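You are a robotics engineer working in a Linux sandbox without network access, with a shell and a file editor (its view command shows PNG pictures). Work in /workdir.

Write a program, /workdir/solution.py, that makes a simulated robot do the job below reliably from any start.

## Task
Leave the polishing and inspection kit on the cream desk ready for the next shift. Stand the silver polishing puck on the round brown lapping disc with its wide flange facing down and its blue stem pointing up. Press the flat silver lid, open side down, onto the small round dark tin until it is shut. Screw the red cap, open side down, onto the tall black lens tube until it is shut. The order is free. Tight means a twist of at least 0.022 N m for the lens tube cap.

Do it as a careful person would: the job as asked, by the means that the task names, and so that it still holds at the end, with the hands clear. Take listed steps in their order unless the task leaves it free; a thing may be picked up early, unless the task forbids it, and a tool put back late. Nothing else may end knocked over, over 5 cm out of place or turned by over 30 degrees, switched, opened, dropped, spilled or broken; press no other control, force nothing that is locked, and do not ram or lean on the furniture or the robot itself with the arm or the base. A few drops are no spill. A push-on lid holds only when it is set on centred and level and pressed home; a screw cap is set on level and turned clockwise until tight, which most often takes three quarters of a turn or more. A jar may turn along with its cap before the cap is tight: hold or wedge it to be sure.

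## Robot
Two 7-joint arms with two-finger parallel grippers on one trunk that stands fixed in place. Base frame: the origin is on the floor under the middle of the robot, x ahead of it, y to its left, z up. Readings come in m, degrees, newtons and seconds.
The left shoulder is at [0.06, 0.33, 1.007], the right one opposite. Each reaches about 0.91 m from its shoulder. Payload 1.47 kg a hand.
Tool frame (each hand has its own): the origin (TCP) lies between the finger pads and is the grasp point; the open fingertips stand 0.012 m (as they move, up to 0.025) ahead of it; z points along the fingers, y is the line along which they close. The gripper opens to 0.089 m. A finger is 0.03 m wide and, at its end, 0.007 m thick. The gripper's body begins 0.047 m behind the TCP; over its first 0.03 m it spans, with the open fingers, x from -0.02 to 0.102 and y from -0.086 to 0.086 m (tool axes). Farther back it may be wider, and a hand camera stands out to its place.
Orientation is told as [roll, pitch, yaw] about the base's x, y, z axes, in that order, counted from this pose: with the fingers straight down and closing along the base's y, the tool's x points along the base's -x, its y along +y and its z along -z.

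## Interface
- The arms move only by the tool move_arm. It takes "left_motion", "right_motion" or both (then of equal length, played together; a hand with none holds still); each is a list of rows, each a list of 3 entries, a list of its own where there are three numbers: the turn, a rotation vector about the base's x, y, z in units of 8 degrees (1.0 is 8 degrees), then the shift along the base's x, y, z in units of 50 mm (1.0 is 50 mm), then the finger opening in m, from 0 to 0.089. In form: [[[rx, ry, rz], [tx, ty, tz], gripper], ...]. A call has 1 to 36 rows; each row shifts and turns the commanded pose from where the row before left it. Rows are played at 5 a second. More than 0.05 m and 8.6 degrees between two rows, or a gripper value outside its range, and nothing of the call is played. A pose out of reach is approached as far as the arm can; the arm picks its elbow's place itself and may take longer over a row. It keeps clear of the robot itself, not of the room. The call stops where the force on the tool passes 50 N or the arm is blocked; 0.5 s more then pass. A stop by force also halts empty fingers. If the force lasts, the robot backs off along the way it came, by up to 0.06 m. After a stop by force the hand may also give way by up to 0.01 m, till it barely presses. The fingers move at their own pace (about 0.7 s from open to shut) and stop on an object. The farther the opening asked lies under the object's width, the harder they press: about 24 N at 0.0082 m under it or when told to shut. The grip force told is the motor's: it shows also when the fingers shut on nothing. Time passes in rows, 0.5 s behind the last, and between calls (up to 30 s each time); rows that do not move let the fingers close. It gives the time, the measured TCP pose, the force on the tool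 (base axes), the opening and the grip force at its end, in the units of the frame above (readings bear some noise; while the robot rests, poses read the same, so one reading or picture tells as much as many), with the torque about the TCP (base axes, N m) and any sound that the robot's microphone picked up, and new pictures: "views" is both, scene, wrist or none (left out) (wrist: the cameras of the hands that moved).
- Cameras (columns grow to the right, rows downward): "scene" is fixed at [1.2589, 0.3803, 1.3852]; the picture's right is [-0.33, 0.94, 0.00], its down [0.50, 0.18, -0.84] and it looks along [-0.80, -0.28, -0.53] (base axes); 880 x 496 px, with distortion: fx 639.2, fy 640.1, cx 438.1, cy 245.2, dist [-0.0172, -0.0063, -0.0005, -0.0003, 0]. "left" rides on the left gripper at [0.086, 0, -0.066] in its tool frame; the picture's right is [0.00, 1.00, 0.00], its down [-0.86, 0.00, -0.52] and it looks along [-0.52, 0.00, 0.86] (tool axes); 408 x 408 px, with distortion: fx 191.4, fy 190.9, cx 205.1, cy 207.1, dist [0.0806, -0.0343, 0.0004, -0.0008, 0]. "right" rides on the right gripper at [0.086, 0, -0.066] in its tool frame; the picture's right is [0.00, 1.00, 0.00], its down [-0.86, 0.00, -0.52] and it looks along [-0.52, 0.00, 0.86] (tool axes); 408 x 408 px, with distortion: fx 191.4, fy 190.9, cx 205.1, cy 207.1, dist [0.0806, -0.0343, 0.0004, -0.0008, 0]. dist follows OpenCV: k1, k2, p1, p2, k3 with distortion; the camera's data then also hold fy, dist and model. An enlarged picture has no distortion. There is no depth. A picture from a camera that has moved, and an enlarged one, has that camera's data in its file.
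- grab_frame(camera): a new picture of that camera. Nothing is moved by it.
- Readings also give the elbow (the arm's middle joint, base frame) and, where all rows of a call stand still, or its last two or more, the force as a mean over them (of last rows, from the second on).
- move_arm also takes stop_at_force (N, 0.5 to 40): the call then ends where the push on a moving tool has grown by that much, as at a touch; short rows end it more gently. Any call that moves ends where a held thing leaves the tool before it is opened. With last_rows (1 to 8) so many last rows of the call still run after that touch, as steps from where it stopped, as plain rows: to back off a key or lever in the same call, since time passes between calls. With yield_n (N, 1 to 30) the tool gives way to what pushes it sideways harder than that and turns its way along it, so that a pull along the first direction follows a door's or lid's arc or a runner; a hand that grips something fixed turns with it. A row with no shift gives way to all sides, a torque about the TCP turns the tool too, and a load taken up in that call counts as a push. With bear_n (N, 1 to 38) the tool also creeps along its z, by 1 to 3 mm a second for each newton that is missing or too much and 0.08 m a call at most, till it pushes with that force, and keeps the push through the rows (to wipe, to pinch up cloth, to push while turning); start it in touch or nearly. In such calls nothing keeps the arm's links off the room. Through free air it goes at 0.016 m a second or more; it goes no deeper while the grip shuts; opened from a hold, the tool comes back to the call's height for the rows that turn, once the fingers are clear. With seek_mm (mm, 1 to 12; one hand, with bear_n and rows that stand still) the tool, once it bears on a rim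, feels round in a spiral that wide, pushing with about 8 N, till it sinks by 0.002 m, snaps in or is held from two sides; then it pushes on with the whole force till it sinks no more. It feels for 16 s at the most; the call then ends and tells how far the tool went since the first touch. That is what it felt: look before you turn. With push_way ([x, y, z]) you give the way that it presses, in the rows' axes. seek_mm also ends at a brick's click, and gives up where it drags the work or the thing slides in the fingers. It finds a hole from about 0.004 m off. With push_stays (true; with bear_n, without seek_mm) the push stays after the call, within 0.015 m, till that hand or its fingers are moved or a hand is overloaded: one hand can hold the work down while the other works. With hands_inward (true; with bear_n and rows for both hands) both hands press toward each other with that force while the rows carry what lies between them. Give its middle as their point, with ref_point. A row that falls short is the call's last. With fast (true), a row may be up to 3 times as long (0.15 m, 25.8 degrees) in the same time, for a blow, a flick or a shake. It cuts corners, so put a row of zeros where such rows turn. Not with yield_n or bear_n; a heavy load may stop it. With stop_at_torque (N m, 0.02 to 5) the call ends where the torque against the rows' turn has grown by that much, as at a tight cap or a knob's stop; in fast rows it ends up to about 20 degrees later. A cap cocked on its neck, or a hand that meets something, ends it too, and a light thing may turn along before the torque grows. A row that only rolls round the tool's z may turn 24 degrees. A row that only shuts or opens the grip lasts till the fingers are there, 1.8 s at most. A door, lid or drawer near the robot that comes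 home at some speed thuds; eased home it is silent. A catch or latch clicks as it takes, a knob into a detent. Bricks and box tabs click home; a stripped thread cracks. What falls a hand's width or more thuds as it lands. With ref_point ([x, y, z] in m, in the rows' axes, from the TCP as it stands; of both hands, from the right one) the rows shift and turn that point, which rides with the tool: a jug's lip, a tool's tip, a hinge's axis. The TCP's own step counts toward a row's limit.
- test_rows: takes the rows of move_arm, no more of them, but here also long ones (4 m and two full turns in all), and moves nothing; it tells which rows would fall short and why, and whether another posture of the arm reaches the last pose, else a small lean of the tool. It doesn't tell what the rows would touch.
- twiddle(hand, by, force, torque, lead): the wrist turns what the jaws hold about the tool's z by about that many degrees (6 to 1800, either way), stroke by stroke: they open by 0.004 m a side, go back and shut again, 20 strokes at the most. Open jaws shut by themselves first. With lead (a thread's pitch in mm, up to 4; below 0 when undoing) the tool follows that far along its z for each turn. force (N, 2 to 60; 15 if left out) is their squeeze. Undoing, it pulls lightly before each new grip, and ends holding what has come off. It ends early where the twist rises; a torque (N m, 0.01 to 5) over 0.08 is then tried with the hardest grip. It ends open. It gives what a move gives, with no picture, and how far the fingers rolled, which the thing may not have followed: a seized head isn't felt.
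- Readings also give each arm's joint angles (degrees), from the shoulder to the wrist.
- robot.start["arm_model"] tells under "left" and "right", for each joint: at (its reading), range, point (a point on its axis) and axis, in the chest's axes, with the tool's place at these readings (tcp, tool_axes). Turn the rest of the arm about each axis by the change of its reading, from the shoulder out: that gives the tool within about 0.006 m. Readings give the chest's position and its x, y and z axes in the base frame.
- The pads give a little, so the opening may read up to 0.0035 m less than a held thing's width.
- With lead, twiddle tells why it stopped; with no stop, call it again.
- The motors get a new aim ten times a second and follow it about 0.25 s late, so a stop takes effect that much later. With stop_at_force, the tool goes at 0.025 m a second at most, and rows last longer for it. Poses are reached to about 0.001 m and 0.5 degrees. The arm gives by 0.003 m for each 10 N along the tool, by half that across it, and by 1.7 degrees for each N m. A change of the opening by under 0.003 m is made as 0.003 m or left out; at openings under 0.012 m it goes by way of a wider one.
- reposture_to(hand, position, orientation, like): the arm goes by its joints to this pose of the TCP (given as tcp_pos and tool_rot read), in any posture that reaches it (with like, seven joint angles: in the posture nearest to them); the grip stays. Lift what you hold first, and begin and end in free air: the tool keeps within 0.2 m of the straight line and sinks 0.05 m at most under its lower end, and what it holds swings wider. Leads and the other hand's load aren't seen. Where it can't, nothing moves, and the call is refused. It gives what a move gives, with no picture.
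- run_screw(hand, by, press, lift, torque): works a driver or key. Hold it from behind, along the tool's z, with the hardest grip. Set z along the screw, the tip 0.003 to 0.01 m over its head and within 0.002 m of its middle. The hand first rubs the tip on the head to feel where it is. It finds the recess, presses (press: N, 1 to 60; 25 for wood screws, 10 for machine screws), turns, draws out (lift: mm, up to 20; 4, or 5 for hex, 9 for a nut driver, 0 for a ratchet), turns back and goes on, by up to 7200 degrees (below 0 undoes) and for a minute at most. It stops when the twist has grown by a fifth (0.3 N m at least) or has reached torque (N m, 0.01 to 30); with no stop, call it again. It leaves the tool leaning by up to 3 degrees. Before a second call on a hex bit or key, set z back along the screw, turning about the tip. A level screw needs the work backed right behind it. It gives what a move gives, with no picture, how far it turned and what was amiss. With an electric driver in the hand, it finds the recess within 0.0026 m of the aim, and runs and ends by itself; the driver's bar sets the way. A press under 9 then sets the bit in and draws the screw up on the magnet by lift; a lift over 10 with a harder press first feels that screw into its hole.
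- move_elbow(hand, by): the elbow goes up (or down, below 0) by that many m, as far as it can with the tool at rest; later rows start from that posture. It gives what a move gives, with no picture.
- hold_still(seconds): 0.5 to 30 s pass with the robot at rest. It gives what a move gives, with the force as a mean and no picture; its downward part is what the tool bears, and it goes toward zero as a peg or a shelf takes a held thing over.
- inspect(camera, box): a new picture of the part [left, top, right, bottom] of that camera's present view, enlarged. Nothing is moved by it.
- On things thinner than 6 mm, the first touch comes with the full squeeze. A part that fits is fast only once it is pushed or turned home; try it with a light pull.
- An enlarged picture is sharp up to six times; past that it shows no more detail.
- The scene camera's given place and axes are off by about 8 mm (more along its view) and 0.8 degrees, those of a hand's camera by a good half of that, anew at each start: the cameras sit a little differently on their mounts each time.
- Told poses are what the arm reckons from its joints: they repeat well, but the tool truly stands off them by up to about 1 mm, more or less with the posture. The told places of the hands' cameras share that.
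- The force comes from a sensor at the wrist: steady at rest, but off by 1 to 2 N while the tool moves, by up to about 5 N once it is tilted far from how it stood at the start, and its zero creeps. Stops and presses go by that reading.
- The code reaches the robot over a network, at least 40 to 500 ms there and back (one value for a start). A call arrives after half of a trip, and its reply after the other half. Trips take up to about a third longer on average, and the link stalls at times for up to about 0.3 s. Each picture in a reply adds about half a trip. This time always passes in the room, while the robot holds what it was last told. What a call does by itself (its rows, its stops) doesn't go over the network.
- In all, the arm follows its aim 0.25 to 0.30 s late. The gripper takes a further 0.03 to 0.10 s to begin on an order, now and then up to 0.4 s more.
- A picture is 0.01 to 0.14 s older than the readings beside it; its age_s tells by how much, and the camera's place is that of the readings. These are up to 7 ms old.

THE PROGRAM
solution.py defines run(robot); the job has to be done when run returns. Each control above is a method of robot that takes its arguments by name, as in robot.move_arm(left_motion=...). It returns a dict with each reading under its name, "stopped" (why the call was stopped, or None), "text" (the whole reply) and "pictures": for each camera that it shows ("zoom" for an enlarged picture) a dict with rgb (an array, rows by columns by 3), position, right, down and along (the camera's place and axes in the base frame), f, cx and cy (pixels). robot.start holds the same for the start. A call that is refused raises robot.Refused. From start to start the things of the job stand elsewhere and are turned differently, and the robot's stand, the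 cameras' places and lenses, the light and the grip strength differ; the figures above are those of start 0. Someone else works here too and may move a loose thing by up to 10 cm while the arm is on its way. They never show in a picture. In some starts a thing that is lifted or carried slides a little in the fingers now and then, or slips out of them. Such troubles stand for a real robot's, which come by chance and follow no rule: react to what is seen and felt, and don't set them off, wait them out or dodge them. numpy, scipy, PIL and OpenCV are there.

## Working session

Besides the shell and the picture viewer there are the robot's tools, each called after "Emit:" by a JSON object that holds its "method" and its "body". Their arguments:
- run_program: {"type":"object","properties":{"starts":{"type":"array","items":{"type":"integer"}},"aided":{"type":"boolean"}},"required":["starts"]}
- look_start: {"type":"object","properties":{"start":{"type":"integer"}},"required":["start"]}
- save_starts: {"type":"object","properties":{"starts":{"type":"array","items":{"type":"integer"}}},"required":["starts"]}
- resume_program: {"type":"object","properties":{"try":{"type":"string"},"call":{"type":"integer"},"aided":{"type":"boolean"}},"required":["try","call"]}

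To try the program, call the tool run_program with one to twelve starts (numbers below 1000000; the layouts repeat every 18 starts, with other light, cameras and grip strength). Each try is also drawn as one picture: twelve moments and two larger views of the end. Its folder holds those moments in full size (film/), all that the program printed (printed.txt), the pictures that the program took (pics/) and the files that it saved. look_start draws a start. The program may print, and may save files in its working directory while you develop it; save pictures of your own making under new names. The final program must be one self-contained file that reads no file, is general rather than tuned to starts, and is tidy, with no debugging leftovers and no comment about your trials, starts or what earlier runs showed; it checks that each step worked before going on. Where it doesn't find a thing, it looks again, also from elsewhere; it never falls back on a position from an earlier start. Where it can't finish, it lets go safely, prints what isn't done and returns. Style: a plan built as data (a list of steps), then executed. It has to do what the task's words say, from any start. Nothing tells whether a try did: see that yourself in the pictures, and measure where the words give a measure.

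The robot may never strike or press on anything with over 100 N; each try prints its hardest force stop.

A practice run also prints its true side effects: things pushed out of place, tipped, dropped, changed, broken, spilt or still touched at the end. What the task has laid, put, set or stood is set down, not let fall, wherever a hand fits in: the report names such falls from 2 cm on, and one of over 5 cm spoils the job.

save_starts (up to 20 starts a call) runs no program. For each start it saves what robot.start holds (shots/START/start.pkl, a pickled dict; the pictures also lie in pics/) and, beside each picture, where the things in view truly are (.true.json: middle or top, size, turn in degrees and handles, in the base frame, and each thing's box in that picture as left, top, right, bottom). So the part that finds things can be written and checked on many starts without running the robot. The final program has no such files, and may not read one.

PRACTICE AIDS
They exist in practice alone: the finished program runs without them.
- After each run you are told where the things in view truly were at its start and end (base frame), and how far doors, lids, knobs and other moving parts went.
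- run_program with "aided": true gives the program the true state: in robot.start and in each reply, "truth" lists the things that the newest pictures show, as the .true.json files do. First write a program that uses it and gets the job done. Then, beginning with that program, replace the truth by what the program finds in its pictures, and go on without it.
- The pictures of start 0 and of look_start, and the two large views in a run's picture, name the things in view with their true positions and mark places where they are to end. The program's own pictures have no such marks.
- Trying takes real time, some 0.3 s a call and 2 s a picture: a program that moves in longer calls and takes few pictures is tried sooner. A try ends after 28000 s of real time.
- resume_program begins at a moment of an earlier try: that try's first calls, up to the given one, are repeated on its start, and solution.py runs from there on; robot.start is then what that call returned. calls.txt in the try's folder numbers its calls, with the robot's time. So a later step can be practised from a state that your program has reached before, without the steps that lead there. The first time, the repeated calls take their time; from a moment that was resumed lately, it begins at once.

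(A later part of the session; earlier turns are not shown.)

```bash
cd /workdir && sed -n 1,520p solution.py
```

```text
"""Leaves the polishing and inspection kit ready: puck on the disc, tin shut, lens tube capped.

The hand cameras survey the desk, which gives the places of the six things and a map of what
else stands there. Each step of PLAN then picks a hand and a grip that reach and stay clear,
measures again from close by before every contact, and checks its own result.
Lengths are in metres and angles in degrees, in the robot's base frame unless said otherwise.
"""
import collections
import copy
import itertools
from dataclasses import dataclass

import cv2
import numpy as np
from scipy import ndimage
from scipy.optimize import least_squares
from scipy.spatial import cKDTree
from scipy.spatial.transform import Rotation


@dataclass(frozen=True)
class Step:
    """Set `thing` on `onto`; once it rests within `tolerance` of its seat, do the Job method `finish`."""
    words: str
    thing: str
    onto: str
    tolerance: float
    finish: str


PLAN = [
    Step("press the lid onto the tin", "lid", "tin", 0.0024, "press"),
    Step("screw the cap onto the lens tube", "cap", "tube", 0.02, "screw"),
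    Step("stand the puck on the lapping disc", "puck", "disc", 0.015, "leave"),
]


@dataclass(frozen=True)
class Shape:
    """A round thing: cylinders (radius, foot, top), edges that show (radius, height), the radius
    of an open mouth and of a hollow underside, the share of its edges that a good fit bears out,
    and whether it is known by its red outline alone."""
    solids: tuple
    rings: tuple
    mouth: float = 0.0
    hollow: float = 0.0
    support: float = 0.72
    red: bool = False

    @property
    def radius(self):
        return max(solid[0] for solid in self.solids)

    @property
    def height(self):
        return max(solid[2] for solid in self.solids)


SHAPES = {
    "puck": Shape(((0.02175, 0.001, 0.0071), (0.0207, 0.0071, 0.0079), (0.0073, 0.0079, 0.0432)),
                  ((0.02175, 0.0071), (0.0207, 0.0079), (0.007, 0.0432))),
    "disc": Shape(((0.0605, 0.0, 0.004),), ((0.0607, 0.0), (0.0605, 0.004)), support=0.55),
    "lid": Shape(((0.02095, 0.0011, 0.0044), (0.01985, 0.0044, 0.0052)),
                 ((0.02095, 0.0011), (0.02095, 0.0044), (0.01985, 0.0052))),
    "tin": Shape(((0.01985, 0.001, 0.016),),
                 ((0.01985, 0.001), (0.01985, 0.016), (0.0173, 0.016), (0.0162, 0.0104)), mouth=0.0171),
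    "cap": Shape(((0.0175, 0.0012, 0.01115),), ((0.01765, 0.0012), (0.0175, 0.01115)), hollow=0.0146, red=True),
    "tube": Shape(((0.0149, 0.0, 0.1),), ((0.0149, 0.0), (0.01495, 0.1), (0.01235, 0.1))),
}


@dataclass(frozen=True)
class Grip:
    """How a thing is held: its width, the opening to approach with, the fingertips' height over
    its foot, how high its foot comes to rest over its target, how far short of the target it is
    held to leave that in sight, and the tilts the tool may have."""
    width: float
    opening: float
    tips: float
    seat: float
    short: float
    tilts: tuple

    def offset(self, tilt):
        """The held thing's foot in the tool frame; tilted fingers hold it near their low corner."""
        aside, sin, cos = np.clip(tilt / 1000, -0.008, 0.008), np.sin(np.radians(tilt)), np.cos(np.radians(tilt))
        below = self.tips + (0.016 - abs(aside)) * abs(sin)
        return np.array([-aside - below * sin, 0, tip_ahead(self.width) + below * cos])


GRIPS = {
    "lid": Grip(0.0408, 0.054, 0.0006, 0.001, 0.045, (0, 5, -5, 10, 15)),
    "cap": Grip(0.0348, 0.048, 0.002, 0.002, 0.045, (0, 6, -6, 12, 18, 25)),
    "puck": Grip(0.0155, 0.032, 0.017, 0.0, 0.0, (0, 10, 20, 30, 40, 48, 55, 62)),
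}

UP = np.array([0.0, 0.0, 1.0])
TOOL_DOWN = np.diag([-1.0, 1.0, -1.0])
SIDES = {"left": 1, "right": -1}
ROUNDS = 12         # tries for each step
SEEN = 0.25         # score in a top view from which a thing counts as found
FAIR_FIT = 0.5      # share of a thing's edges that a close view has to bear out at the least
LEANING_FIT = 0.6   # the same for a thing that is taken to lean on another
PARK = 25           # bearing from the shoulder, outward, at which an idle hand waits
HOVER = 0.06        # height over a grip from which a thing is measured
TRANSIT = 0.16      # height of an empty hand's TCP over the desk while it travels
MARGIN = 0.012      # room that a travelling hand keeps
BEAR = 13           # newtons on the cap while it is turned
LEAN = 0.25         # how far a downward push has to lean toward the shoulder to stay in place
TIGHT = 0.035       # twist in newton metres at which the cap counts as shut
STEEP = 62          # tilt of the fingers at the beginning of a quarter turn
FREE_RUN = 90       # least turn that a cap on its thread makes before it binds

# Where a thing's foot lies in the tool frame while the camera looks all round it.
OVERLOOK = np.array([0.045, 0.0, 0.11])

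# The hand behind the palm, as (low corner, high corner) in the tool frame: housing, its side box,
# the wrist, the camera and its bracket.
HAND_BOXES = np.array([
    ((-0.033, -0.052, -0.15), (0.037, 0.052, -0.08)),
    ((-0.056, -0.018, -0.119), (-0.03, 0.018, -0.083)),
    ((-0.04, -0.053, -0.29), (0.04, 0.04, -0.12)),
    ((0.072, -0.024, -0.1), (0.11, 0.024, -0.064)),
    ((0.03, -0.024, -0.125), (0.09, 0.024, -0.088)),
])

# How well each thing serves as a mark for calibrating a camera.
MARKS = {"cap": 1.2, "tin": 1.2, "disc": 0.2, "lid": 0.0, "puck": 0.0, "tube": -0.5}

# Swing of the heading, tilt, and where the thing's top lies in the tool frame.
CALIBRATION_VIEWS = (
    (0, 25, (0.02, 0.0, 0.22)),
    (-80, 0, (0.0, 0.0, 0.15)),
    (-40, 25, (0.07, -0.05, 0.15)),
    (0, 0, (0.0, 0.0, 0.08)),
    (40, 0, (0.05, 0.06, 0.15)),
    (80, 0, (0.0, 0.0, 0.15)),
)


class Trouble(Exception):
    """Something did not go as expected; the step has to look again and start over."""


# ----------------------------------------------------------------------------------- geometry
# A pose is (x, y, z, heading, tilt): the TCP, the direction in which the camera stands out from
# the fingers, and how far the fingers lean from straight down toward that direction.

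def ramp(value, low, high):
    return np.clip((value - low) / (high - low), 0, 1)


def turn(vector):
    """The rotation matrix of a rotation vector given in degrees."""
    return Rotation.from_rotvec(vector, degrees=True).as_matrix()


def tool_axes(roll, pitch, yaw):
    return Rotation.from_euler("xyz", [roll, pitch, yaw], degrees=True).as_matrix() @ TOOL_DOWN


def axes_of(pose):
    return tool_axes(0, pose[4], pose[3] + 180)


def heading_way(heading):
    return np.array([np.cos(np.radians(heading)), np.sin(np.radians(heading)), 0.0])


def pose_for(point, offset, heading, tilt):
    """The pose that brings a point of the tool frame, `offset`, to `point`."""
    return np.r_[point - tool_axes(0, tilt, heading + 180) @ offset, heading, tilt]


def shifted(pose, shift):
    return np.r_[pose[:3] + shift, pose[3:]]


def at_height(pose, z):
    return np.r_[pose[:2], z, pose[3:]]


def between(start, goal, pace):
    """Poses from start (left out) to goal, at most `pace` and 7.5 degrees apart."""
    count = max(np.linalg.norm((goal - start)[:3]) / pace, np.linalg.norm((goal - start)[3:]) / 7.5)
    return list(np.linspace(start, goal, int(count) + 2)[1:])


def surface_points(shape, grown=0.0):
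    """Points on the walls and tops of a thing that stands at the origin."""
    ring = np.array([heading_way(angle) for angle in range(0, 360, 15)])
    walls = [(radius + grown) * ring + z * UP for radius, foot, top in shape.solids
             for z in np.linspace(foot, top, int((top - foot) / 0.01) + 2)]
    tops = [inner * ring + top * UP for radius, _, top in shape.solids for inner in np.arange(0.01, radius, 0.015)]
    return np.vstack(walls + tops)


def slack(name):
    """How far a held thing can slide down before it leaves the fingers."""
    return SHAPES[name].height - GRIPS[name].tips


def tip_ahead(gap):
    """How far the fingertips stand ahead of the TCP; they swing on links of 55 mm."""
    return np.sqrt(0.055 ** 2 - (gap / 2 - 0.009) ** 2) - 0.03


def finger_boxes(gap):
    """Fingers, their links and the palm as (low corner, high corner) boxes in the tool frame."""
    tip, half = tip_ahead(gap), gap / 2
    knuckle = np.array([half + 0.014, tip - 0.039])
    corner = np.array([np.interp(gap, [0, 0.06, 0.089], v)
                       for v in ([0.053, 0.078, 0.087], [-0.036, -0.052, -0.064])])
    spans = [(half, half + 0.007, tip - 0.04, tip), (half, half + 0.0135, -0.047, tip - 0.0095)]
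    for a, b in itertools.pairwise(np.linspace(knuckle, corner, 5)):
        spans.append((half, b[0], min(-0.047, b[1] - 0.022), a[1]))
    boxes = [((-0.016, y0, z0), (0.016, y1, z1)) for y0, y1, z0, z1 in spans]
    boxes += [((-0.016, -y1, z0), (0.016, -y0, z1)) for y0, y1, z0, z1 in spans]
    return np.array(boxes + [((-0.023, -0.052, -0.08), (0.031, 0.052, -0.047))])


# ---------------------------------------------------------------------------------- pictures

class View:
    """An undistorted picture with its camera, and a mask of what the hand does not cover."""

    def __init__(self, picture, hand):
        rgb, f = picture["rgb"], picture["f"]
        self.K = np.array([[f, 0, picture["cx"]], [0, picture.get("fy", f), picture["cy"]], [0, 0, 1.0]])
        free = np.full(rgb.shape[:2], 255, np.uint8)
        if "dist" in picture:
            rgb, free = (cv2.undistort(a, self.K, np.array(picture["dist"], float)) for a in (rgb, free))
        self.log, self.free = np.log(rgb.astype(np.float32) + 20), free == 255
        u, _, vt = np.linalg.svd([picture["right"], picture["down"], picture["along"]])
        self.R, self.origin = u @ vt, np.array(picture["position"], float)
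        if hand.mount is not None:
            self.origin = self.origin + self.R.T @ hand.mount[:3]
            self.R = turn(hand.mount[3:]).T @ self.R
        margin = 0.007 if hand.mount is None else 0.0012
        for low, high in finger_boxes(hand.gap):
            corners = np.array(list(itertools.product(*zip(low - margin, high + margin))))
            self.cover(hand.tcp + corners @ hand.axes.T)

    def cover(self, points):
        """Masks out what a convex body with these corners hides."""
        pixels = self.project(points[(points - self.origin) @ self.R[2] > 0.005])
        self.free = cv2.fillConvexPoly(self.free.astype(np.uint8), cv2.convexHull(pixels.astype(np.int32)), 0) > 0

    def project(self, points):
        q = (np.asarray(points) - self.origin) @ (self.K @ self.R).T
        return q[..., :2] / np.maximum(q[..., 2:], 1e-4)

    def slopes(self, blur, red):
        """The slopes of colour, or of redness, along columns and rows; a sharp edge reads its step."""
        blur, log = max(blur, 0.8), np.dstack([self.log[..., 0] - self.log[..., 1]] * 3) / 3 if red else self.log
        smooth = cv2.GaussianBlur(log, (0, 0), blur) * np.float32(np.hypot(blur, 1) * 2.5 / 8)
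        return cv2.Sobel(smooth, -1, 1, 0), cv2.Sobel(smooth, -1, 0, 1)

    def plane(self, z):
        """The homography from (x, y) on the level plane at height z into the picture."""
        x0, y0, z0 = self.origin
        return self.K @ self.R @ np.array([[1, 0, -x0], [0, 1, -y0], [0, 0, z - z0]])

    def on_plane(self, pixels, z):
        rays = np.c_[pixels, np.ones(len(pixels))] @ np.linalg.inv(self.K @ self.R).T
        return self.origin + rays * ((z - self.origin[2]) / rays[:, 2])[:, None]


def edge_cloud(views):
    """The edges in pictures from one moving camera, as points in space (a sweep of level planes)."""
    features = []
    for view in views:
        log = cv2.GaussianBlur(view.log, (0, 0), 0.8)
        log = log - np.median(log[:len(log) // 2].reshape(-1, 3), 0)
        grey = log.mean(2)
        feature = np.dstack([grey, 2 * (log[..., 0] - log[..., 2]),
                             cv2.Sobel(grey, -1, 1, 0) / 2, cv2.Sobel(grey, -1, 0, 1) / 2])
        feature[~ndimage.binary_erosion(view.free, iterations=2)] = 9
        features.append(feature)
    eye = np.mean([view.origin[2] for view in views])
    heights = eye - 1 / np.linspace(1 / 0.68, 1 / 0.14, 200)
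    patch = np.array(list(itertools.product((-2, 0, 2), repeat=2)))
    clouds = []
    for view, feature in zip(views, features):
        slopes = (feature[..., 2:] * 1000).astype(np.int16)
        edges = cv2.Canny(slopes[..., 0].copy(), slopes[..., 1].copy(), 50, 90, L2gradient=True)
        pixels = np.argwhere((edges > 0) & ndimage.binary_erosion(view.free, iterations=6))[:, ::-1]
        pixels = pixels[(view.on_plane(pixels, heights[0])[:, 0] > 0.38) & (pixels.sum(1) % 2 == 0)]
        patches = pixels[:, None] + patch
        own = feature[patches[..., 1], patches[..., 0]]
        near = np.argsort([np.linalg.norm(v.origin - view.origin) for v in views])[1:5]
        cost = np.zeros((len(heights), len(near), len(pixels)), np.float32)
        for (k, z), (n, j) in itertools.product(enumerate(heights), enumerate(near)):
            there = cv2.perspectiveTransform(patches.astype(np.float32),
                                             views[j].plane(z) @ np.linalg.inv(view.plane(z)))
            other = cv2.remap(features[j], there, None, cv2.INTER_LINEAR, borderValue=(9, 9, 9, 9))
            cost[k, n] = np.minimum(cv2.absdiff(other, own), 0.5).reshape(len(pixels), -1).mean(1)
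        cost = np.sort(cost, 1)[:, :2].mean(1)
        best = cost.argmin(0)
        rival = np.where(abs(np.arange(len(heights))[:, None] - best) > 5, cost, 9).min(0)
        sure = (cost.min(0) < 0.75 * rival) & (best > 0) & (best < len(heights) - 1)
        clouds.append(view.on_plane(pixels[sure], heights[best[sure]]))
    trees = [cKDTree(cloud) for cloud in clouds]
    return np.vstack([cloud[sum(tree.query(cloud)[0] < 0.006 for tree in trees) >= 2] for cloud in clouds])


def commonest_level(cloud):
    """The height at which most edges lie, which is about that of the desk."""
    levels = np.arange(cloud[:, 2].min(), cloud[:, 2].max(), 0.001)
    counts = np.array([np.sum(abs(cloud[:, 2] - z) < 0.005) for z in levels])
    return float(levels[counts.argmax()]) - 0.003


class TopView:
    """Top views of the desk, merged from several pictures, in which the things are searched."""
    CELL = 0.002
    CORNER = np.array([0.4, -0.76])
    SIZE = (310, 700)

    def __init__(self, views, desk):
        self.views, self.desk, self.levels = views, desk, {}
        self.cream = []
        for view in views:
            top = self._warp(view, 0.0)[::4, ::4].reshape(-1, 3)
            top = top[~np.isnan(top[:, 0])]
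            pale = top[(top[:, 0] - top[:, 2] < 0.9) & (top[:, 0] - top[:, 1] < 0.35)]
            pale = pale if len(pale) else view.log.reshape(-1, 3)
            self.cream.append(np.median(pale[pale[:, 1] >= np.percentile(pale[:, 1], 30)], 0))

    def _warp(self, view, height):
        cells = np.array([[0, self.CELL, self.CORNER[0]], [self.CELL, 0, self.CORNER[1]], [0, 0, 1]])
        matrix = view.plane(self.desk + height) @ cells
        log = np.where(view.free[..., None], view.log, np.nan).astype(np.float32)
        top = cv2.warpPerspective(log, matrix, self.SIZE[::-1], borderValue=(np.nan,) * 3,
                                  flags=cv2.INTER_LINEAR | cv2.WARP_INVERSE_MAP)
        rows, columns = np.ogrid[:self.SIZE[0], :self.SIZE[1]]
        top[matrix[2, 0] * columns + matrix[2, 1] * rows + matrix[2, 2] < 0.02] = np.nan
        return top

    def colours(self, height):
        """Lightness, redness and blueness against the desk's cream, on a plane above the desk."""
        if height not in self.levels:
            tops = np.sort([self._warp(v, height) - c for v, c in zip(self.views, self.cream)], 0)
            count = (~np.isnan(tops)).sum(0, keepdims=True)
            middle = sum(np.take_along_axis(tops, np.maximum(count - k, 0) // 2, 0)[0] for k in (0, 1)) / 2
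            red, green, blue = np.nan_to_num(middle).transpose(2, 0, 1)
            self.levels[height] = ((red + green + blue) / 3, red - green, blue - (red + green) / 2)
        return self.levels[height]

    def _sectors(self, image, inner, outer, count=8):
        """The means of an image over the sectors of a ring round each cell."""
        reach = int(outer / self.CELL) + 1
        x, y = np.mgrid[-reach:reach + 1, -reach:reach + 1] * self.CELL
        ring = (np.hypot(x, y) >= inner) & (np.hypot(x, y) <= outer)
        sector = (np.arctan2(y, x) / (2 * np.pi) * count).round() % count
        kernels = [(ring & (sector == k)).astype(np.float32) for k in range(count)]
        return np.array([cv2.filter2D(image.astype(np.float32), -1, k / k.sum()) for k in kernels])

    def _spot(self, image, inside, outside, spare=1):
        """By how much a round patch outdoes its surroundings in all but `spare` directions."""
        return np.sort(self._sectors(image, *inside) - self._sectors(image, *outside), 0)[spare]

    def score(self, name):
        """About 1 where the thing stands on the desk or on the disc, about 0 elsewhere."""
        def core(image, radius):
            return self._sectors(image, 0, radius, 1)[0]

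        light, red, blue = self.colours(0.005)
        stem = self._spot(ramp(self.colours(0.038)[2], 0.2, 0.55), (0.001, 0.005), (0.013, 0.019), 2)
        brown = ramp(red, 0.12, 0.24) * ramp(-red, -0.8, -0.65) * ramp(blue, -0.5, -0.35)
        disc = self._spot(brown, (0.035, 0.056), (0.064, 0.074), 2)
        if name == "cap":
            score = self._spot(ramp(self.colours(0.012)[1], 0.45, 0.75), (0.004, 0.014), (0.022, 0.028))
        elif name == "disc":
            score = disc
        elif name == "tube":
            dark = [ramp(-self.colours(height)[0], 0.7, 1.1) for height in (0.1, 0.05, 0.005)]
            top = self._spot(dark[0], (0.003, 0.012), (0.019, 0.024), 3)
            score = np.minimum.reduce([top, core(dark[1], 0.009), core(dark[2], 0.009)])
        elif name == "tin":
            light = self.colours(0.012)[0]
            outer = self._spot(light, (0.026, 0.031), (0.016, 0.021), 2)
            inner = self._spot(light, (0.002, 0.009), (0.016, 0.021), 1)
            wall = self._sectors(light, 0.016, 0.021, 1)[0]
            score = ramp(np.minimum(outer, inner), 0, 0.3) * ramp(wall, -1.3, -1.0)
        elif name == "puck":
            score = ramp(stem, 0, 0.7) * ramp(self._spot(blue, (0.01, 0.018), (0.025, 0.031), 2), -0.03, 0.08)
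        else:
            score = ramp(self._spot(np.minimum(blue, 0.12), (0.006, 0.016), (0.024, 0.03), 1), 0, 0.1)
            score *= ramp(core(light, 0.016), -1.1, -0.8) * ramp(-ndimage.maximum_filter(stem, 15), -0.4, -0.2)
            score *= ramp(-self._sectors(blue, 0.0, 0.03, 1)[0], -0.25, -0.15)
            score *= ramp(-self._sectors(blue, 0.004, 0.019).max(0), -0.6, -0.45)
        light, red, blue = self.colours(0.005)
        cream = ramp(light, -0.7, -0.4) * ramp(-abs(red), -0.2, -0.1) * ramp(-abs(blue), -0.3, -0.15)
        ground = np.maximum(cream, core(disc > 0.5, 0.06) > 0.001)
        around = self._sectors(ground, SHAPES[name].radius + 0.006, SHAPES[name].radius + 0.02, 1)[0]
        return cv2.GaussianBlur(score * ramp(around, 0.3, 0.7), (0, 0), 1.0)

    def find(self, name, doubts):
        """The score and the foot of a thing's likeliest place; doubted places count for less."""
        cells = self.CORNER + np.indices(self.SIZE).transpose(1, 2, 0) * self.CELL
        score = self.score(name) * ramp(-cells[..., 0], -1.0, -0.85)
        for place in doubts:
            score[np.linalg.norm(cells - place[:2], axis=2) < 0.02] *= 0.7
        best = np.unravel_index(score.argmax(), score.shape)
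        patches, _ = ndimage.label(score >= 0.85 * score[best])
        return float(score[best]), np.append(cells[patches == patches[best]].mean(0), self.desk)


# ------------------------------------------------------------------------- measuring a thing

@dataclass
class Sighting:
    """A thing in a view: the ends of its axis, and the share of its edges that the view bears out."""
    view: View
    foot: np.ndarray
    top: np.ndarray
    support: float

    def shows_hollow(self, shape):
        """Whether the thing lies upside down: its top is then much darker just inside the rim."""
        ring = np.array([[heading_way(angle) for angle in range(0, 360, 10)]])
        light = cv2.GaussianBlur(self.view.log[..., 0], (0, 0), 2)
        rim, inside = (cv2.remap(light, self.view.project(self.top + radius * ring).astype(np.float32), None,
                                 cv2.INTER_LINEAR) for radius in (shape.hollow + 0.0016, shape.hollow - 0.0016))
        return shape.hollow > 0 and np.percentile(rim - inside, 70) > 0.25


def visible_edges(shape, eye):
    """Points on those edges of a shape at the origin that show from the eye, and the edges' directions."""
    points, tangents = [], []
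    for radius, height in shape.rings:
        angles = np.linspace(0, 2 * np.pi, int(np.clip(radius / 0.0002, 40, 120)), endpoint=False)
        points.append(np.c_[radius * np.cos(angles), radius * np.sin(angles), 0 * angles + height])
        tangents.append(np.c_[-np.sin(angles), np.cos(angles), 0 * angles])
    aside = np.linalg.norm(eye[:2])
    for (radius, foot, top), side in itertools.product(shape.solids, (1, -1)):
        if aside > 1.2 * radius:
            angle = np.arctan2(eye[1], eye[0]) + side * np.arccos(radius / aside)
            step = 0.0015 * np.linalg.norm(eye - top * UP) / aside
            heights = np.arange(foot + step, top - step, step)
            points.append([radius * np.cos(angle), radius * np.sin(angle), 0] + heights[:, None] * UP)
            tangents.append(np.tile(UP, (len(heights), 1)))
    points, tangents = np.vstack(points), np.vstack(tangents)
    rays, shown = eye - points, np.ones(len(points), bool)
    for radius, foot, top in shape.solids:
        enter, leave = (np.maximum((z - points[:, 2]) / rays[:, 2], 0) for z in (foot, top))
        nearest = np.clip(-(points * rays)[:, :2].sum(1) / (rays[:, :2] ** 2).sum(1), enter, leave)
        passes = np.linalg.norm((points + nearest[:, None] * rays)[:, :2], axis=1)
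        leaves = np.linalg.norm((points + leave[:, None] * rays)[:, :2], axis=1)
        shown &= (leave <= 0) | (passes > radius - 1e-6) | ((leaves < shape.mouth) & (enter <= 0))
    if shape.red:
        shown &= (points[:, 2] < shape.height) | (points[:, :2] @ eye[:2] < shape.radius ** 2)
    return points[shown], tangents[shown]


def fit_shape(view, shape, guess, reach, depth):
    """Lays an upright shape's edges over a picture. Its foot is free to move from the guess in
    three ways: by `reach` along x and y, and along the line of sight by `depth` in height."""
    ray = view.origin - guess
    freedoms = np.array([[reach, 0, 0], [0, reach, 0], depth * ray / ray[2]])
    per_mm = view.K[0, 0] / ((guess + shape.height * UP - view.origin) @ view.R[2]) / 1000
    free = view.free.astype(np.float32)

    def outline(shares):
        foot = guess + shares @ freedoms
        points, tangents = visible_edges(shape, view.origin - foot)
        pixels = view.project(foot + points)
        along = view.project(foot + points + 1e-4 * tangents) - pixels
        return points, pixels, along[:, ::-1] * [1, -1] / np.linalg.norm(along, axis=1, keepdims=True)

    def contrast(slopes, spots, normals):
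        """The step in colour across the edges at these spots, and whether the spots are in sight."""
        spots = spots.astype(np.float32)
        dx, dy, seen = (cv2.remap(image, spots, None, cv2.INTER_LINEAR) for image in (*slopes, free))
        step = np.linalg.norm(dx * normals[:, None, :1] + dy * normals[:, None, 1:], axis=2)
        return step * (seen == 1), seen == 1

    def search(middle, spans, blur):
        """The best of a grid of shares of the freedoms, spaced to suit the blur."""
        slopes, trials = view.slopes(blur * per_mm, shape.red), []
        steps = blur / sweeps
        grids = [np.unique(np.clip(m + step * np.arange(-(span // step), span // step + 1), -1, 1))
                 for m, span, step in zip(middle, spans, steps)]
        shifts = np.array(list(itertools.product(*grids[:2])))
        for nearer in grids[2]:
            points, _, normals = outline(np.r_[middle[:2], nearer])
            spots = guess + nearer * freedoms[2] + points[:, None] + shifts @ freedoms[:2]
            step, seen = contrast(slopes, view.project(spots), normals)
            merit = np.where(seen, step / (step + 0.25), 0.3).mean(0)
            trials.append((merit.max(), *shifts[merit.argmax()], nearer))
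        return np.array(max(trials)[1:])

    shares = np.zeros(3)
    points, pixels, normals = outline(shares)
    moves = [((view.project(guess + way / 10 + points) - pixels) * normals).sum(1) for way in freedoms]
    sweeps = 10 * np.percentile(np.abs(moves), 90, axis=1) / per_mm
    shares = search(shares, np.ones(3), 1.0)
    shares = search(shares, 1.7 / sweeps, 0.4)
    slopes = view.slopes(0.17 * per_mm, shape.red)
    for span in (1.0, 0.8, 0.6, 0.6):
        points, pixels, normals = outline(shares)
        offsets = np.linspace(-1, 1, 31) * max(span * per_mm, 1.5)
        step, seen = contrast(slopes, pixels[:, None] + offsets[:, None] * normals[:, None], normals)
        peaks = (step > np.roll(step, 1, 1)) & (step >= np.roll(step, -1, 1)) & seen.all(1, keepdims=True)
        merit = np.where(peaks, np.sqrt(step), 0) * np.hanning(len(offsets)) ** 0.5
        best = merit.argmax(1)
        strength = np.where(merit.max(1) > 0, step[np.arange(len(step)), best], 0)
        found, weights = pixels + offsets[best, None] * normals, np.minimum(strength / 0.2, 1)

        def misfit(trial):
            miss = ((view.project(guess + trial @ freedoms + points) - found) * normals).sum(1) / per_mm
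            return weights * np.arctan(miss / 0.4)

        shares = least_squares(lambda trial: np.r_[misfit(trial), trial], shares, bounds=(-1, 1)).x
    shown, foot = seen.all(1), guess + shares @ freedoms
    borne_out = (strength > 0.08) & (abs(misfit(shares)) < 0.8 * weights)
    support = float(borne_out.sum() / max(shown.sum(), 0.35 * len(shown)))
    return Sighting(view, foot, foot + shape.height * UP, support)
```

```bash
cd /workdir && sed -n 520,900p solution.py
```

```text
def ways_to_lean(shape, prop, base):
    """The feet and axes that a thing can have with one edge on the desk, propped on the rim of
    a lower thing that stands at `base`."""
    for direction, span in itertools.product(range(0, 360, 8), shape.radius * np.linspace(1.2, 2, 5)):
        if span > prop.height:
            out = heading_way(direction)
            axes = turn(np.degrees(np.arcsin(prop.height / span)) * np.cross(UP, out))
            yield base + prop.height * UP + prop.radius * out + (span - shape.radius) * axes @ out, axes


def fit_leaning(view, shape, foot, axes):
    """Lays a leaning shape over a picture, by leaning the camera the other way."""
    leant = copy.copy(view)
    leant.R, leant.origin = view.R @ axes, foot + (view.origin - foot) @ axes
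    upright = fit_shape(leant, shape, foot, 0.007, 0.002)
    return Sighting(view, *(foot + axes @ (end - foot) for end in (upright.foot, upright.top)), upright.support)


# ------------------------------------------------------------------------------------- a hand

@dataclass
class Load:
    """What a hand holds: its name, its foot in the tool frame, and the pose in which it was taken."""
    name: str
    offset: np.ndarray
    source: np.ndarray


class Hand:
    """One arm with its readings, its motions and its camera."""

    def __init__(self, robot, name):
        self.robot, self.name, self.side = robot, name, SIDES[name]
        self.shoulder = np.array([0.06, 0.33 * self.side, 1.007])
        self.mount = self.load = None
        self.sightings, self.heard_snap = [], False
        self._read(robot.start)
        self.opening = min(self.gap, 0.089)
        self.lens = View(robot.start["pictures"][name], self)
        self.lens.origin, self.lens.R = (self.lens.origin - self.tcp) @ self.axes, self.lens.R @ self.axes

    def _read(self, reply):
        roll, pitch, yaw = reply[f"{self.name}_tool_rot"]
        self.tcp, self.axes = np.array(reply[f"{self.name}_tcp_pos"]), tool_axes(roll, pitch, yaw)
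        bearing = self.bearing(self.tcp)
        self.pose = np.r_[self.tcp, bearing + (yaw - bearing) % 360 - 180, pitch]
        self.gap = reply[f"{self.name}_finger_gap"]
        self.force = np.array(reply[f"{self.name}_ft_force"])
        self.torque = np.array(reply[f"{self.name}_wrist_torque"])
        return reply

    def bearing(self, point):
        return np.degrees(np.arctan2(point[1] - self.shoulder[1], point[0] - self.shoulder[0]))

    def reaches(self, pose):
        """Whether the wrist is near enough to the shoulder and its last joint is within range."""
        x, y, z = (pose[:3] - self.shoulder) @ axes_of(pose)
        return np.hypot(np.hypot(x, y) - 0.076, z - 0.247) < 0.64 and abs(np.arctan2(y, x)) < 2.75

    def drawn_in(self, pose):
        """The pose, moved toward the shoulder by as much as it takes to reach it."""
        inward = -heading_way(self.bearing(pose))
        options = [shifted(pose, back * inward) for back in np.arange(0, 0.1, 0.005)]
        return next(filter(self.reaches, options), pose)

    def ready_pose(self, bearing):
        return np.r_[self.shoulder + 0.38 * heading_way(bearing) + 0.07 * UP, bearing, 0]

    def repose(self, pose):
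        """Goes to a pose near the trunk by the joints, which also puts the elbow back on top."""
        like = [-self.side * self.bearing(pose), -20, 0, 115, 0, 85, 0]
        self._read(self.robot.reposture_to(hand=self.name, position=pose[:3].tolist(),
                                           orientation=[0, pose[4], pose[3] % 360 - 180], like=like))

    def play(self, poses, **options):
        """Moves through these poses, one a row. Returns the reply of the last call."""
        places = [self.tcp] + [pose[:3] for pose in poses]
        frames = [self.axes] + [axes_of(pose) for pose in poses]
        rows = [[(Rotation.from_matrix(b @ a.T).as_rotvec(degrees=True) / 8).tolist(),
                 ((q - p) / 0.05).tolist(), self.opening]
                for p, q, a, b in zip(places, places[1:], frames, frames[1:])]
        for first in range(0, len(rows), 36):
            reply = self._read(self.robot.move_arm(**{f"{self.name}_motion": rows[first:first + 36]}, **options))
            self.heard_snap |= "snap" in reply["text"]
            if reply["stopped"]:
                break
        if self.load and self.gap < GRIPS[self.load.name].width - 0.006:
            name, self.load = self.load.name, None
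            raise Trouble(f"the {name} slipped out of the fingers")
        return reply

    def move(self, *goals, guarded=False):
        """Moves in straight lines through free air; guarded, it goes slowly and stops at a touch."""
        pace = 0.005 if guarded else 0.02 if self.load else 0.035
        legs = itertools.pairwise([self.pose, *goals])
        reply = self.play([pose for start, goal in legs for pose in between(start, goal, pace)],
                          **({"stop_at_force": 5} if guarded else {}))
        if reply["stopped"]:
            raise Trouble(f"the {self.name} arm was stopped on its way")

    def settle(self, goal):
        """Takes out what is left of an error after a move or a push."""
        for _ in range(4):
            if np.linalg.norm(goal[:3] - self.tcp) < 0.0008 and abs(goal - self.pose)[3:].max() < 0.7:
                break
            self.move(goal)

    def touch_down(self, pose, early):
        """Sinks toward a pose, slowly from `early` above it on. Returns whether it felt a touch."""
        if self.tcp[2] > pose[2] + early + 0.002:
            self.move(shifted(pose, early * UP), guarded=True)
        self.settle(shifted(pose, early * UP))
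        rows = between(self.pose, at_height(self.pose, pose[2] - 0.007), 0.0007)
        return bool(self.play(rows, stop_at_force=3)["stopped"])

    def push_way(self):
        """Down, and a little toward the shoulder, because the arm gives outward under a push."""
        return -UP - LEAN * heading_way(self.bearing(self.tcp))

    def bear(self, poses, force, **options):
        """Moves through these poses while pressing down."""
        return self.play(poses, bear_n=force, push_way=self.push_way().tolist(), **options)

    def ease_off(self):
        """Takes back what is left of a push."""
        self.move(shifted(self.pose, -0.0005 * max(self.force[2], 1) * self.push_way()))

    def round_about(self, offset, heading):
        """The poses that turn the hand to this heading about the upright through a point of the tool."""
        headings = np.linspace(self.pose[3], heading, int(abs(heading - self.pose[3]) / 7.5) + 2)
        return [pose_for(self.tcp + self.axes @ offset, offset, each, self.pose[4]) for each in headings[1:]]

    def try_twist(self, angle, force):
        """Turns the held thing clockwise under a push. Returns the twist that it resists with."""
        def twist():
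            return (self.torque + np.cross(self.tcp - self.load_foot(), self.force))[2]

        self.bear([self.pose] * 8, force)
        before = twist()
        self.bear(self.round_about(self.load.offset, self.pose[3] - angle), force)
        return twist() - before

    def grip(self, opening):
        self.opening = opening
        still = [[[0, 0, 0], [0, 0, 0], opening]] * 2
        self._read(self.robot.move_arm(**{f"{self.name}_motion": still}))

    def load_foot(self):
        return self.tcp + self.axes @ self.load.offset

    def view(self, reply, camera):
        """A picture as a view in which the held thing is masked."""
        view = View(reply["pictures"][camera], self)
        if self.load:
            view.cover(self.load_foot() + surface_points(SHAPES[self.load.name], 0.003))
        return view

    def look(self):
        return self.view(self.robot.grab_frame(camera=self.name), self.name)

    def close_up(self, name, foot, reach):
        """An enlarged view of the place where a thing is expected."""
        hull = foot + surface_points(SHAPES[name], reach)
        pixels = self.lens.project((hull - self.tcp) @ self.axes)
        size = len(self.lens.free)
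        half = int(np.clip(np.ptp(pixels, axis=0).max() / 2 + 5, 34, size / 2))
        left, top = np.clip((pixels.min(0) + pixels.max(0)) / 2 - half, 0, size - 2 * half).astype(int).tolist()
        reply = self.robot.inspect(camera=self.name, box=[left, top, left + 2 * half, top + 2 * half])
        return self.view(reply, "zoom")

    def measure(self, name, foot, reach, depth=0.002):
        """Measures an upright thing that stands within `reach` of this foot and `depth` of its level."""
        return fit_shape(self.close_up(name, foot, reach), SHAPES[name], foot, reach, depth)

    def fit_mount(self, desk=None):
        """Finds how the camera sits on the hand from its sightings of one thing on the desk.
        Returns the height of the desk, which is found along with it unless it is given."""
        def misfit(unknown):
            shift, twist, foot = unknown[:3], unknown[3:6], np.r_[unknown[6:8], desk or unknown[8]]
            misses = [shift / 0.005, twist / 0.6]
            for sighting in self.sightings:
                view, top = sighting.view, foot + sighting.top - sighting.foot
                seen = view.R @ (sighting.top - view.origin)
                miss = turn(twist).T @ (view.R @ (top - view.origin) - shift) - seen
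                misses.append((miss - 0.7 * seen * (miss @ seen) / (seen @ seen)) / 0.0002)
            return np.concatenate(misses)

        first = np.r_[np.zeros(6), np.mean([sighting.foot for sighting in self.sightings], 0)]
        result = least_squares(misfit, first, loss="soft_l1", x_scale="jac")
        if desk is None and np.percentile(abs(result.fun[6:]), 85) > 3:
            raise Trouble(f"the views of the {self.name} camera do not agree")
        self.mount = result.x[:6]
        return desk or result.x[8]


# ------------------------------------------------------------------ the desk and what is on it

class Desk:
    """The height of the desk, the places of the job's things, and all else that is in the way."""

    def __init__(self):
        self.height = None
        self.places, self.doubts = {}, {name: [] for name in SHAPES}
        self.clutter = np.empty((0, 3))

    def top_of(self, name):
        return self.places[name] + SHAPES[name].height * UP

    def seat(self, step):
        return self.top_of(step.onto) + GRIPS[step.thing].seat * UP

    def centred(self, step):
        return np.linalg.norm((self.places[step.thing] - self.places[step.onto])[:2]) < step.tolerance

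    def raised(self, name):
        """Whether a thing is taken to rest on another one."""
        return name in self.places and self.places[name][2] > self.height + 0.0025

    def level(self, height):
        """Corrects the height of the desk and of the things on it."""
        self.places = {name: place + (height - self.height) * UP for name, place in self.places.items()}
        self.height = height

    def front(self):
        """How near to the robot the desk reaches at the least."""
        return min((place[0] for place in self.places.values()), default=0)

    def spots_near(self, point):
        """Spots all over the part of the desk that the job's things span, the nearest first."""
        x, y, _ = np.transpose(list(self.places.values()))
        grid = itertools.product(np.arange(x.min(), x.max(), 0.02), np.arange(y.min() - 0.1, y.max() + 0.1, 0.02))
        return sorted((np.r_[spot, self.height] for spot in grid), key=lambda spot: np.linalg.norm(spot - point))

    def lose(self, name):
        """Notes that a thing is not at its place, and returns the trouble to be raised."""
        self.doubts[name].append(self.places[name])
        self.places[name] = at_height(self.places[name], self.height)
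        return Trouble(f"the {name} is not where it was expected")

    def note_leaning(self, name, place):
        """Notes the place of a leaning thing, whose raised edges the survey took for low clutter."""
        self.places[name] = place
        self.clutter = self.clutter[np.linalg.norm((self.clutter - place) / [0.05, 0.05, 0.04], axis=1) > 1]

    def search(self, tops, name):
        """The score and the foot of a thing's likeliest place in these top views."""
        return max((top.find(name, self.doubts[name]) for top in tops), key=lambda found: found[0])

    def search_pair(self, sweeps, tops, step):
        """Notes the places of a step's two things, of which one may lie on the other and hide it."""
        seat = self.height + SHAPES[step.onto].height + GRIPS[step.thing].seat
        found = {name: self.search(tops, name) for name in (step.thing, step.onto)}
        score, stacked = self.search([TopView(views, seat) for views in sweeps], step.thing)
        if score > 0.8 * found[step.thing][0]:
            if found[step.onto][0] < SEEN:
                found[step.onto] = (score, at_height(stacked, self.height))
            aside = np.linalg.norm((stacked - found[step.onto][1])[:2])
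            if aside < SHAPES[step.onto].radius + SHAPES[step.thing].radius / 2:
                found[step.thing] = (score, stacked)
        for name, (score, place) in found.items():
            self.places.pop(name, None)
            if score >= SEEN:
                self.places[name] = place

    def digest(self, sweeps, steps):
        """Reads the places of these steps' things and the clutter from each hand's survey views."""
        cloud = np.vstack([edge_cloud(views) for views in sweeps])
        self.height = self.height or commonest_level(cloud)
        tops = [TopView(views, self.height) for views in sweeps]
        for step in steps:
            self.search_pair(sweeps, tops, step)
        for name, place in self.places.items():
            beside = np.linalg.norm((cloud - place)[:, :2], axis=1) - SHAPES[name].radius
            cloud = cloud[(beside > 0.012) | (cloud[:, 2] > place[2] + SHAPES[name].height + 0.03)]
        cloud = cloud[cloud[:, 2] > self.height + 0.012]
        cloud = cloud[cKDTree(cloud).query(cloud, k=6)[0][:, -1] < 0.01]
        cloud = cloud[(cloud[:, 2] < self.height + 0.1) | (cKDTree(cloud).query(cloud, k=20)[0][:, -1] < 0.04)]
        cloud = cloud[np.argsort(-cloud[:, 2])]
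        peaks = cloud[np.unique((cloud[:, :2] / 0.005).round(), axis=0, return_index=True)[1]]
        columns = (peaks - np.arange(0, 0.5, 0.012)[:, None, None] * UP).reshape(-1, 3)
        self.clutter = columns[columns[:, 2] > self.height]

    def obstacles(self, *without):
        things = [foot + surface_points(SHAPES[name]) for name, foot in self.places.items() if name not in without]
        return np.vstack([self.clutter, *things])


def clearance(obstacles, hand, pose, gap, load=None):
    """The least distance, up to 0.04, between the obstacles and a hand with its forearm and load."""
    axes = axes_of(pose)
    local = (obstacles - pose[:3]) @ axes
    boxes = np.concatenate([finger_boxes(gap), HAND_BOXES])
    near = local[np.all((local > boxes.min((0, 1)) - 0.04) & (local < boxes.max((0, 1)) + 0.04), axis=1)]
    outside = np.maximum(np.maximum(boxes[:, None, 0] - near, near - boxes[:, None, 1]), 0)
    distances = [np.sqrt((outside ** 2).sum(2).min(initial=1))]
    wrist = pose[:3] - 0.247 * axes[:, 2]
    high = obstacles[obstacles[:, 2] > wrist[2] - 0.1]
    distances.append(line_distance(high, wrist, wrist - 0.25 * heading_way(hand.bearing(wrist))) - 0.055)
    if load:
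        shape, around = SHAPES[load.name], obstacles - pose[:3] - axes @ load.offset
        beside, below = np.hypot(around[:, 0], around[:, 1]) - shape.radius, -around[:, 2] - slack(load.name)
        distances.append(np.hypot(np.maximum(beside, 0), np.maximum(below, 0)).min(initial=1))
    return min(0.04, *distances)


def line_distance(points, start, end):
    way = end - start
    shares = np.clip((points - start) @ way / (way @ way), 0, 1)
    return np.linalg.norm(points - start - shares[:, None] * way, axis=1).min(initial=1)


def best_stance(obstacles, hand, foot, offset, tilt, gap):
    """The roomiest pose with this tilt that brings the tool's point `offset` to `foot`, and its merit."""
    best = (-np.inf, None)
    for swing in np.arange(-150, 151, 10):
        pose = pose_for(foot, offset, hand.bearing(foot) + swing, tilt)
        if hand.reaches(pose) and hand.reaches(shifted(pose, 0.03 * UP)):
            eye = pose[:3] + axes_of(pose) @ hand.lens.origin + HOVER * UP
            room = clearance(obstacles, hand, pose, gap)
            sight = min(line_distance(obstacles, foot, eye), 0.02)
            merit = np.log(np.clip(room, 0, 0.025) + 0.001) + 25 * sight - abs(swing) / 500 - abs(tilt) / 25
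            if room > 0.002 and merit > best[0]:
                best = (merit, pose)
    return best


def quarter_turns(name, foot, heading):
    """The poses in which a thing is taken and set down: first onto its rim, then onto its other face."""
    shape, ahead = SHAPES[name], tip_ahead(GRIPS[name].width) - 0.004
    middles = foot + np.outer([shape.height / 2, shape.radius, shape.height], UP)
    return [(pose_for(before, [across, 0, ahead], heading, STEEP),
             pose_for(after, [across, 0, ahead], heading, STEEP - 90))
            for before, after, across in zip(middles, middles[1:], (-0.012, 0.0))]


def room_to_turn(obstacles, hand, name, spots):
    """The first of these spots, and a heading, that leave the hand room to turn a thing over."""
    free = [spot for spot in spots if line_distance(obstacles, spot, spot + 0.1 * UP) > SHAPES[name].radius + MARGIN]
    for spot, swing in itertools.product(free, sorted(range(-100, 101, 20), key=abs)):
        heading = hand.bearing(spot) + swing
        poses = np.vstack([np.linspace(*ends, 5) for ends in quarter_turns(name, spot, heading)])
        if all(hand.reaches(shifted(pose, 0.02 * UP)) and hand.reaches(pose)
               and clearance(obstacles, hand, pose, GRIPS[name].opening) > MARGIN for pose in poses):
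            return spot, heading
    raise Trouble(f"there is no room to turn the {name} over")


def ways_across(hand, first, last, front):
    """Ways between two poses with their costs. What is carried should stay over the desk."""
    yield 0, [first, last]
    yield 1 if hand.load else 0.01, [first, *(np.r_[min(pose[0], 0.47), pose[1:]] for pose in (first, last)), last]
    for aside, angle, turned in itertools.product((0.04, 0.08, 0.13), range(0, 360, 45), (0.5, 0, 1)):
        via = np.r_[(first + last)[:3] / 2 + aside * heading_way(angle), (first + turned * (last - first))[3:]]
        if hand.load and via[0] > front and hand.reaches(via):
            yield aside, [first, via, last]


def route(obstacles, hand, goal, lowest, front):
    """Waypoints to the goal: up or down, across by the cheapest clear way, and down."""
    def clear(poses, margin):
        return all(clearance(obstacles, hand, pose, max(hand.gap, hand.opening), hand.load) > margin for pose in poses)

    def along(waypoints):
        legs = [leg for leg in itertools.pairwise(waypoints) if not np.allclose(*np.delete(leg, 2, axis=1))]
        return (pose for start, end in legs for pose in between(start, end, 0.012))

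    for margin in (MARGIN, 0.004):
        options = []
        for rise in (0, 0.02, 0.05, 0.09, 0.13):
            ends = [hand.drawn_in(at_height(pose, lowest + rise)) for pose in (hand.pose, goal)]
            if clear(ends, margin):
                options += [(4 * rise + cost, way) for cost, way in ways_across(hand, *ends, front)]
        for _, way in sorted(options, key=lambda option: option[0]):
            if clear(along([hand.pose, *way, goal]), margin):
                return [*way, goal]
    raise Trouble("no clear way was found")


# ------------------------------------------------------------------------------------ the job
```

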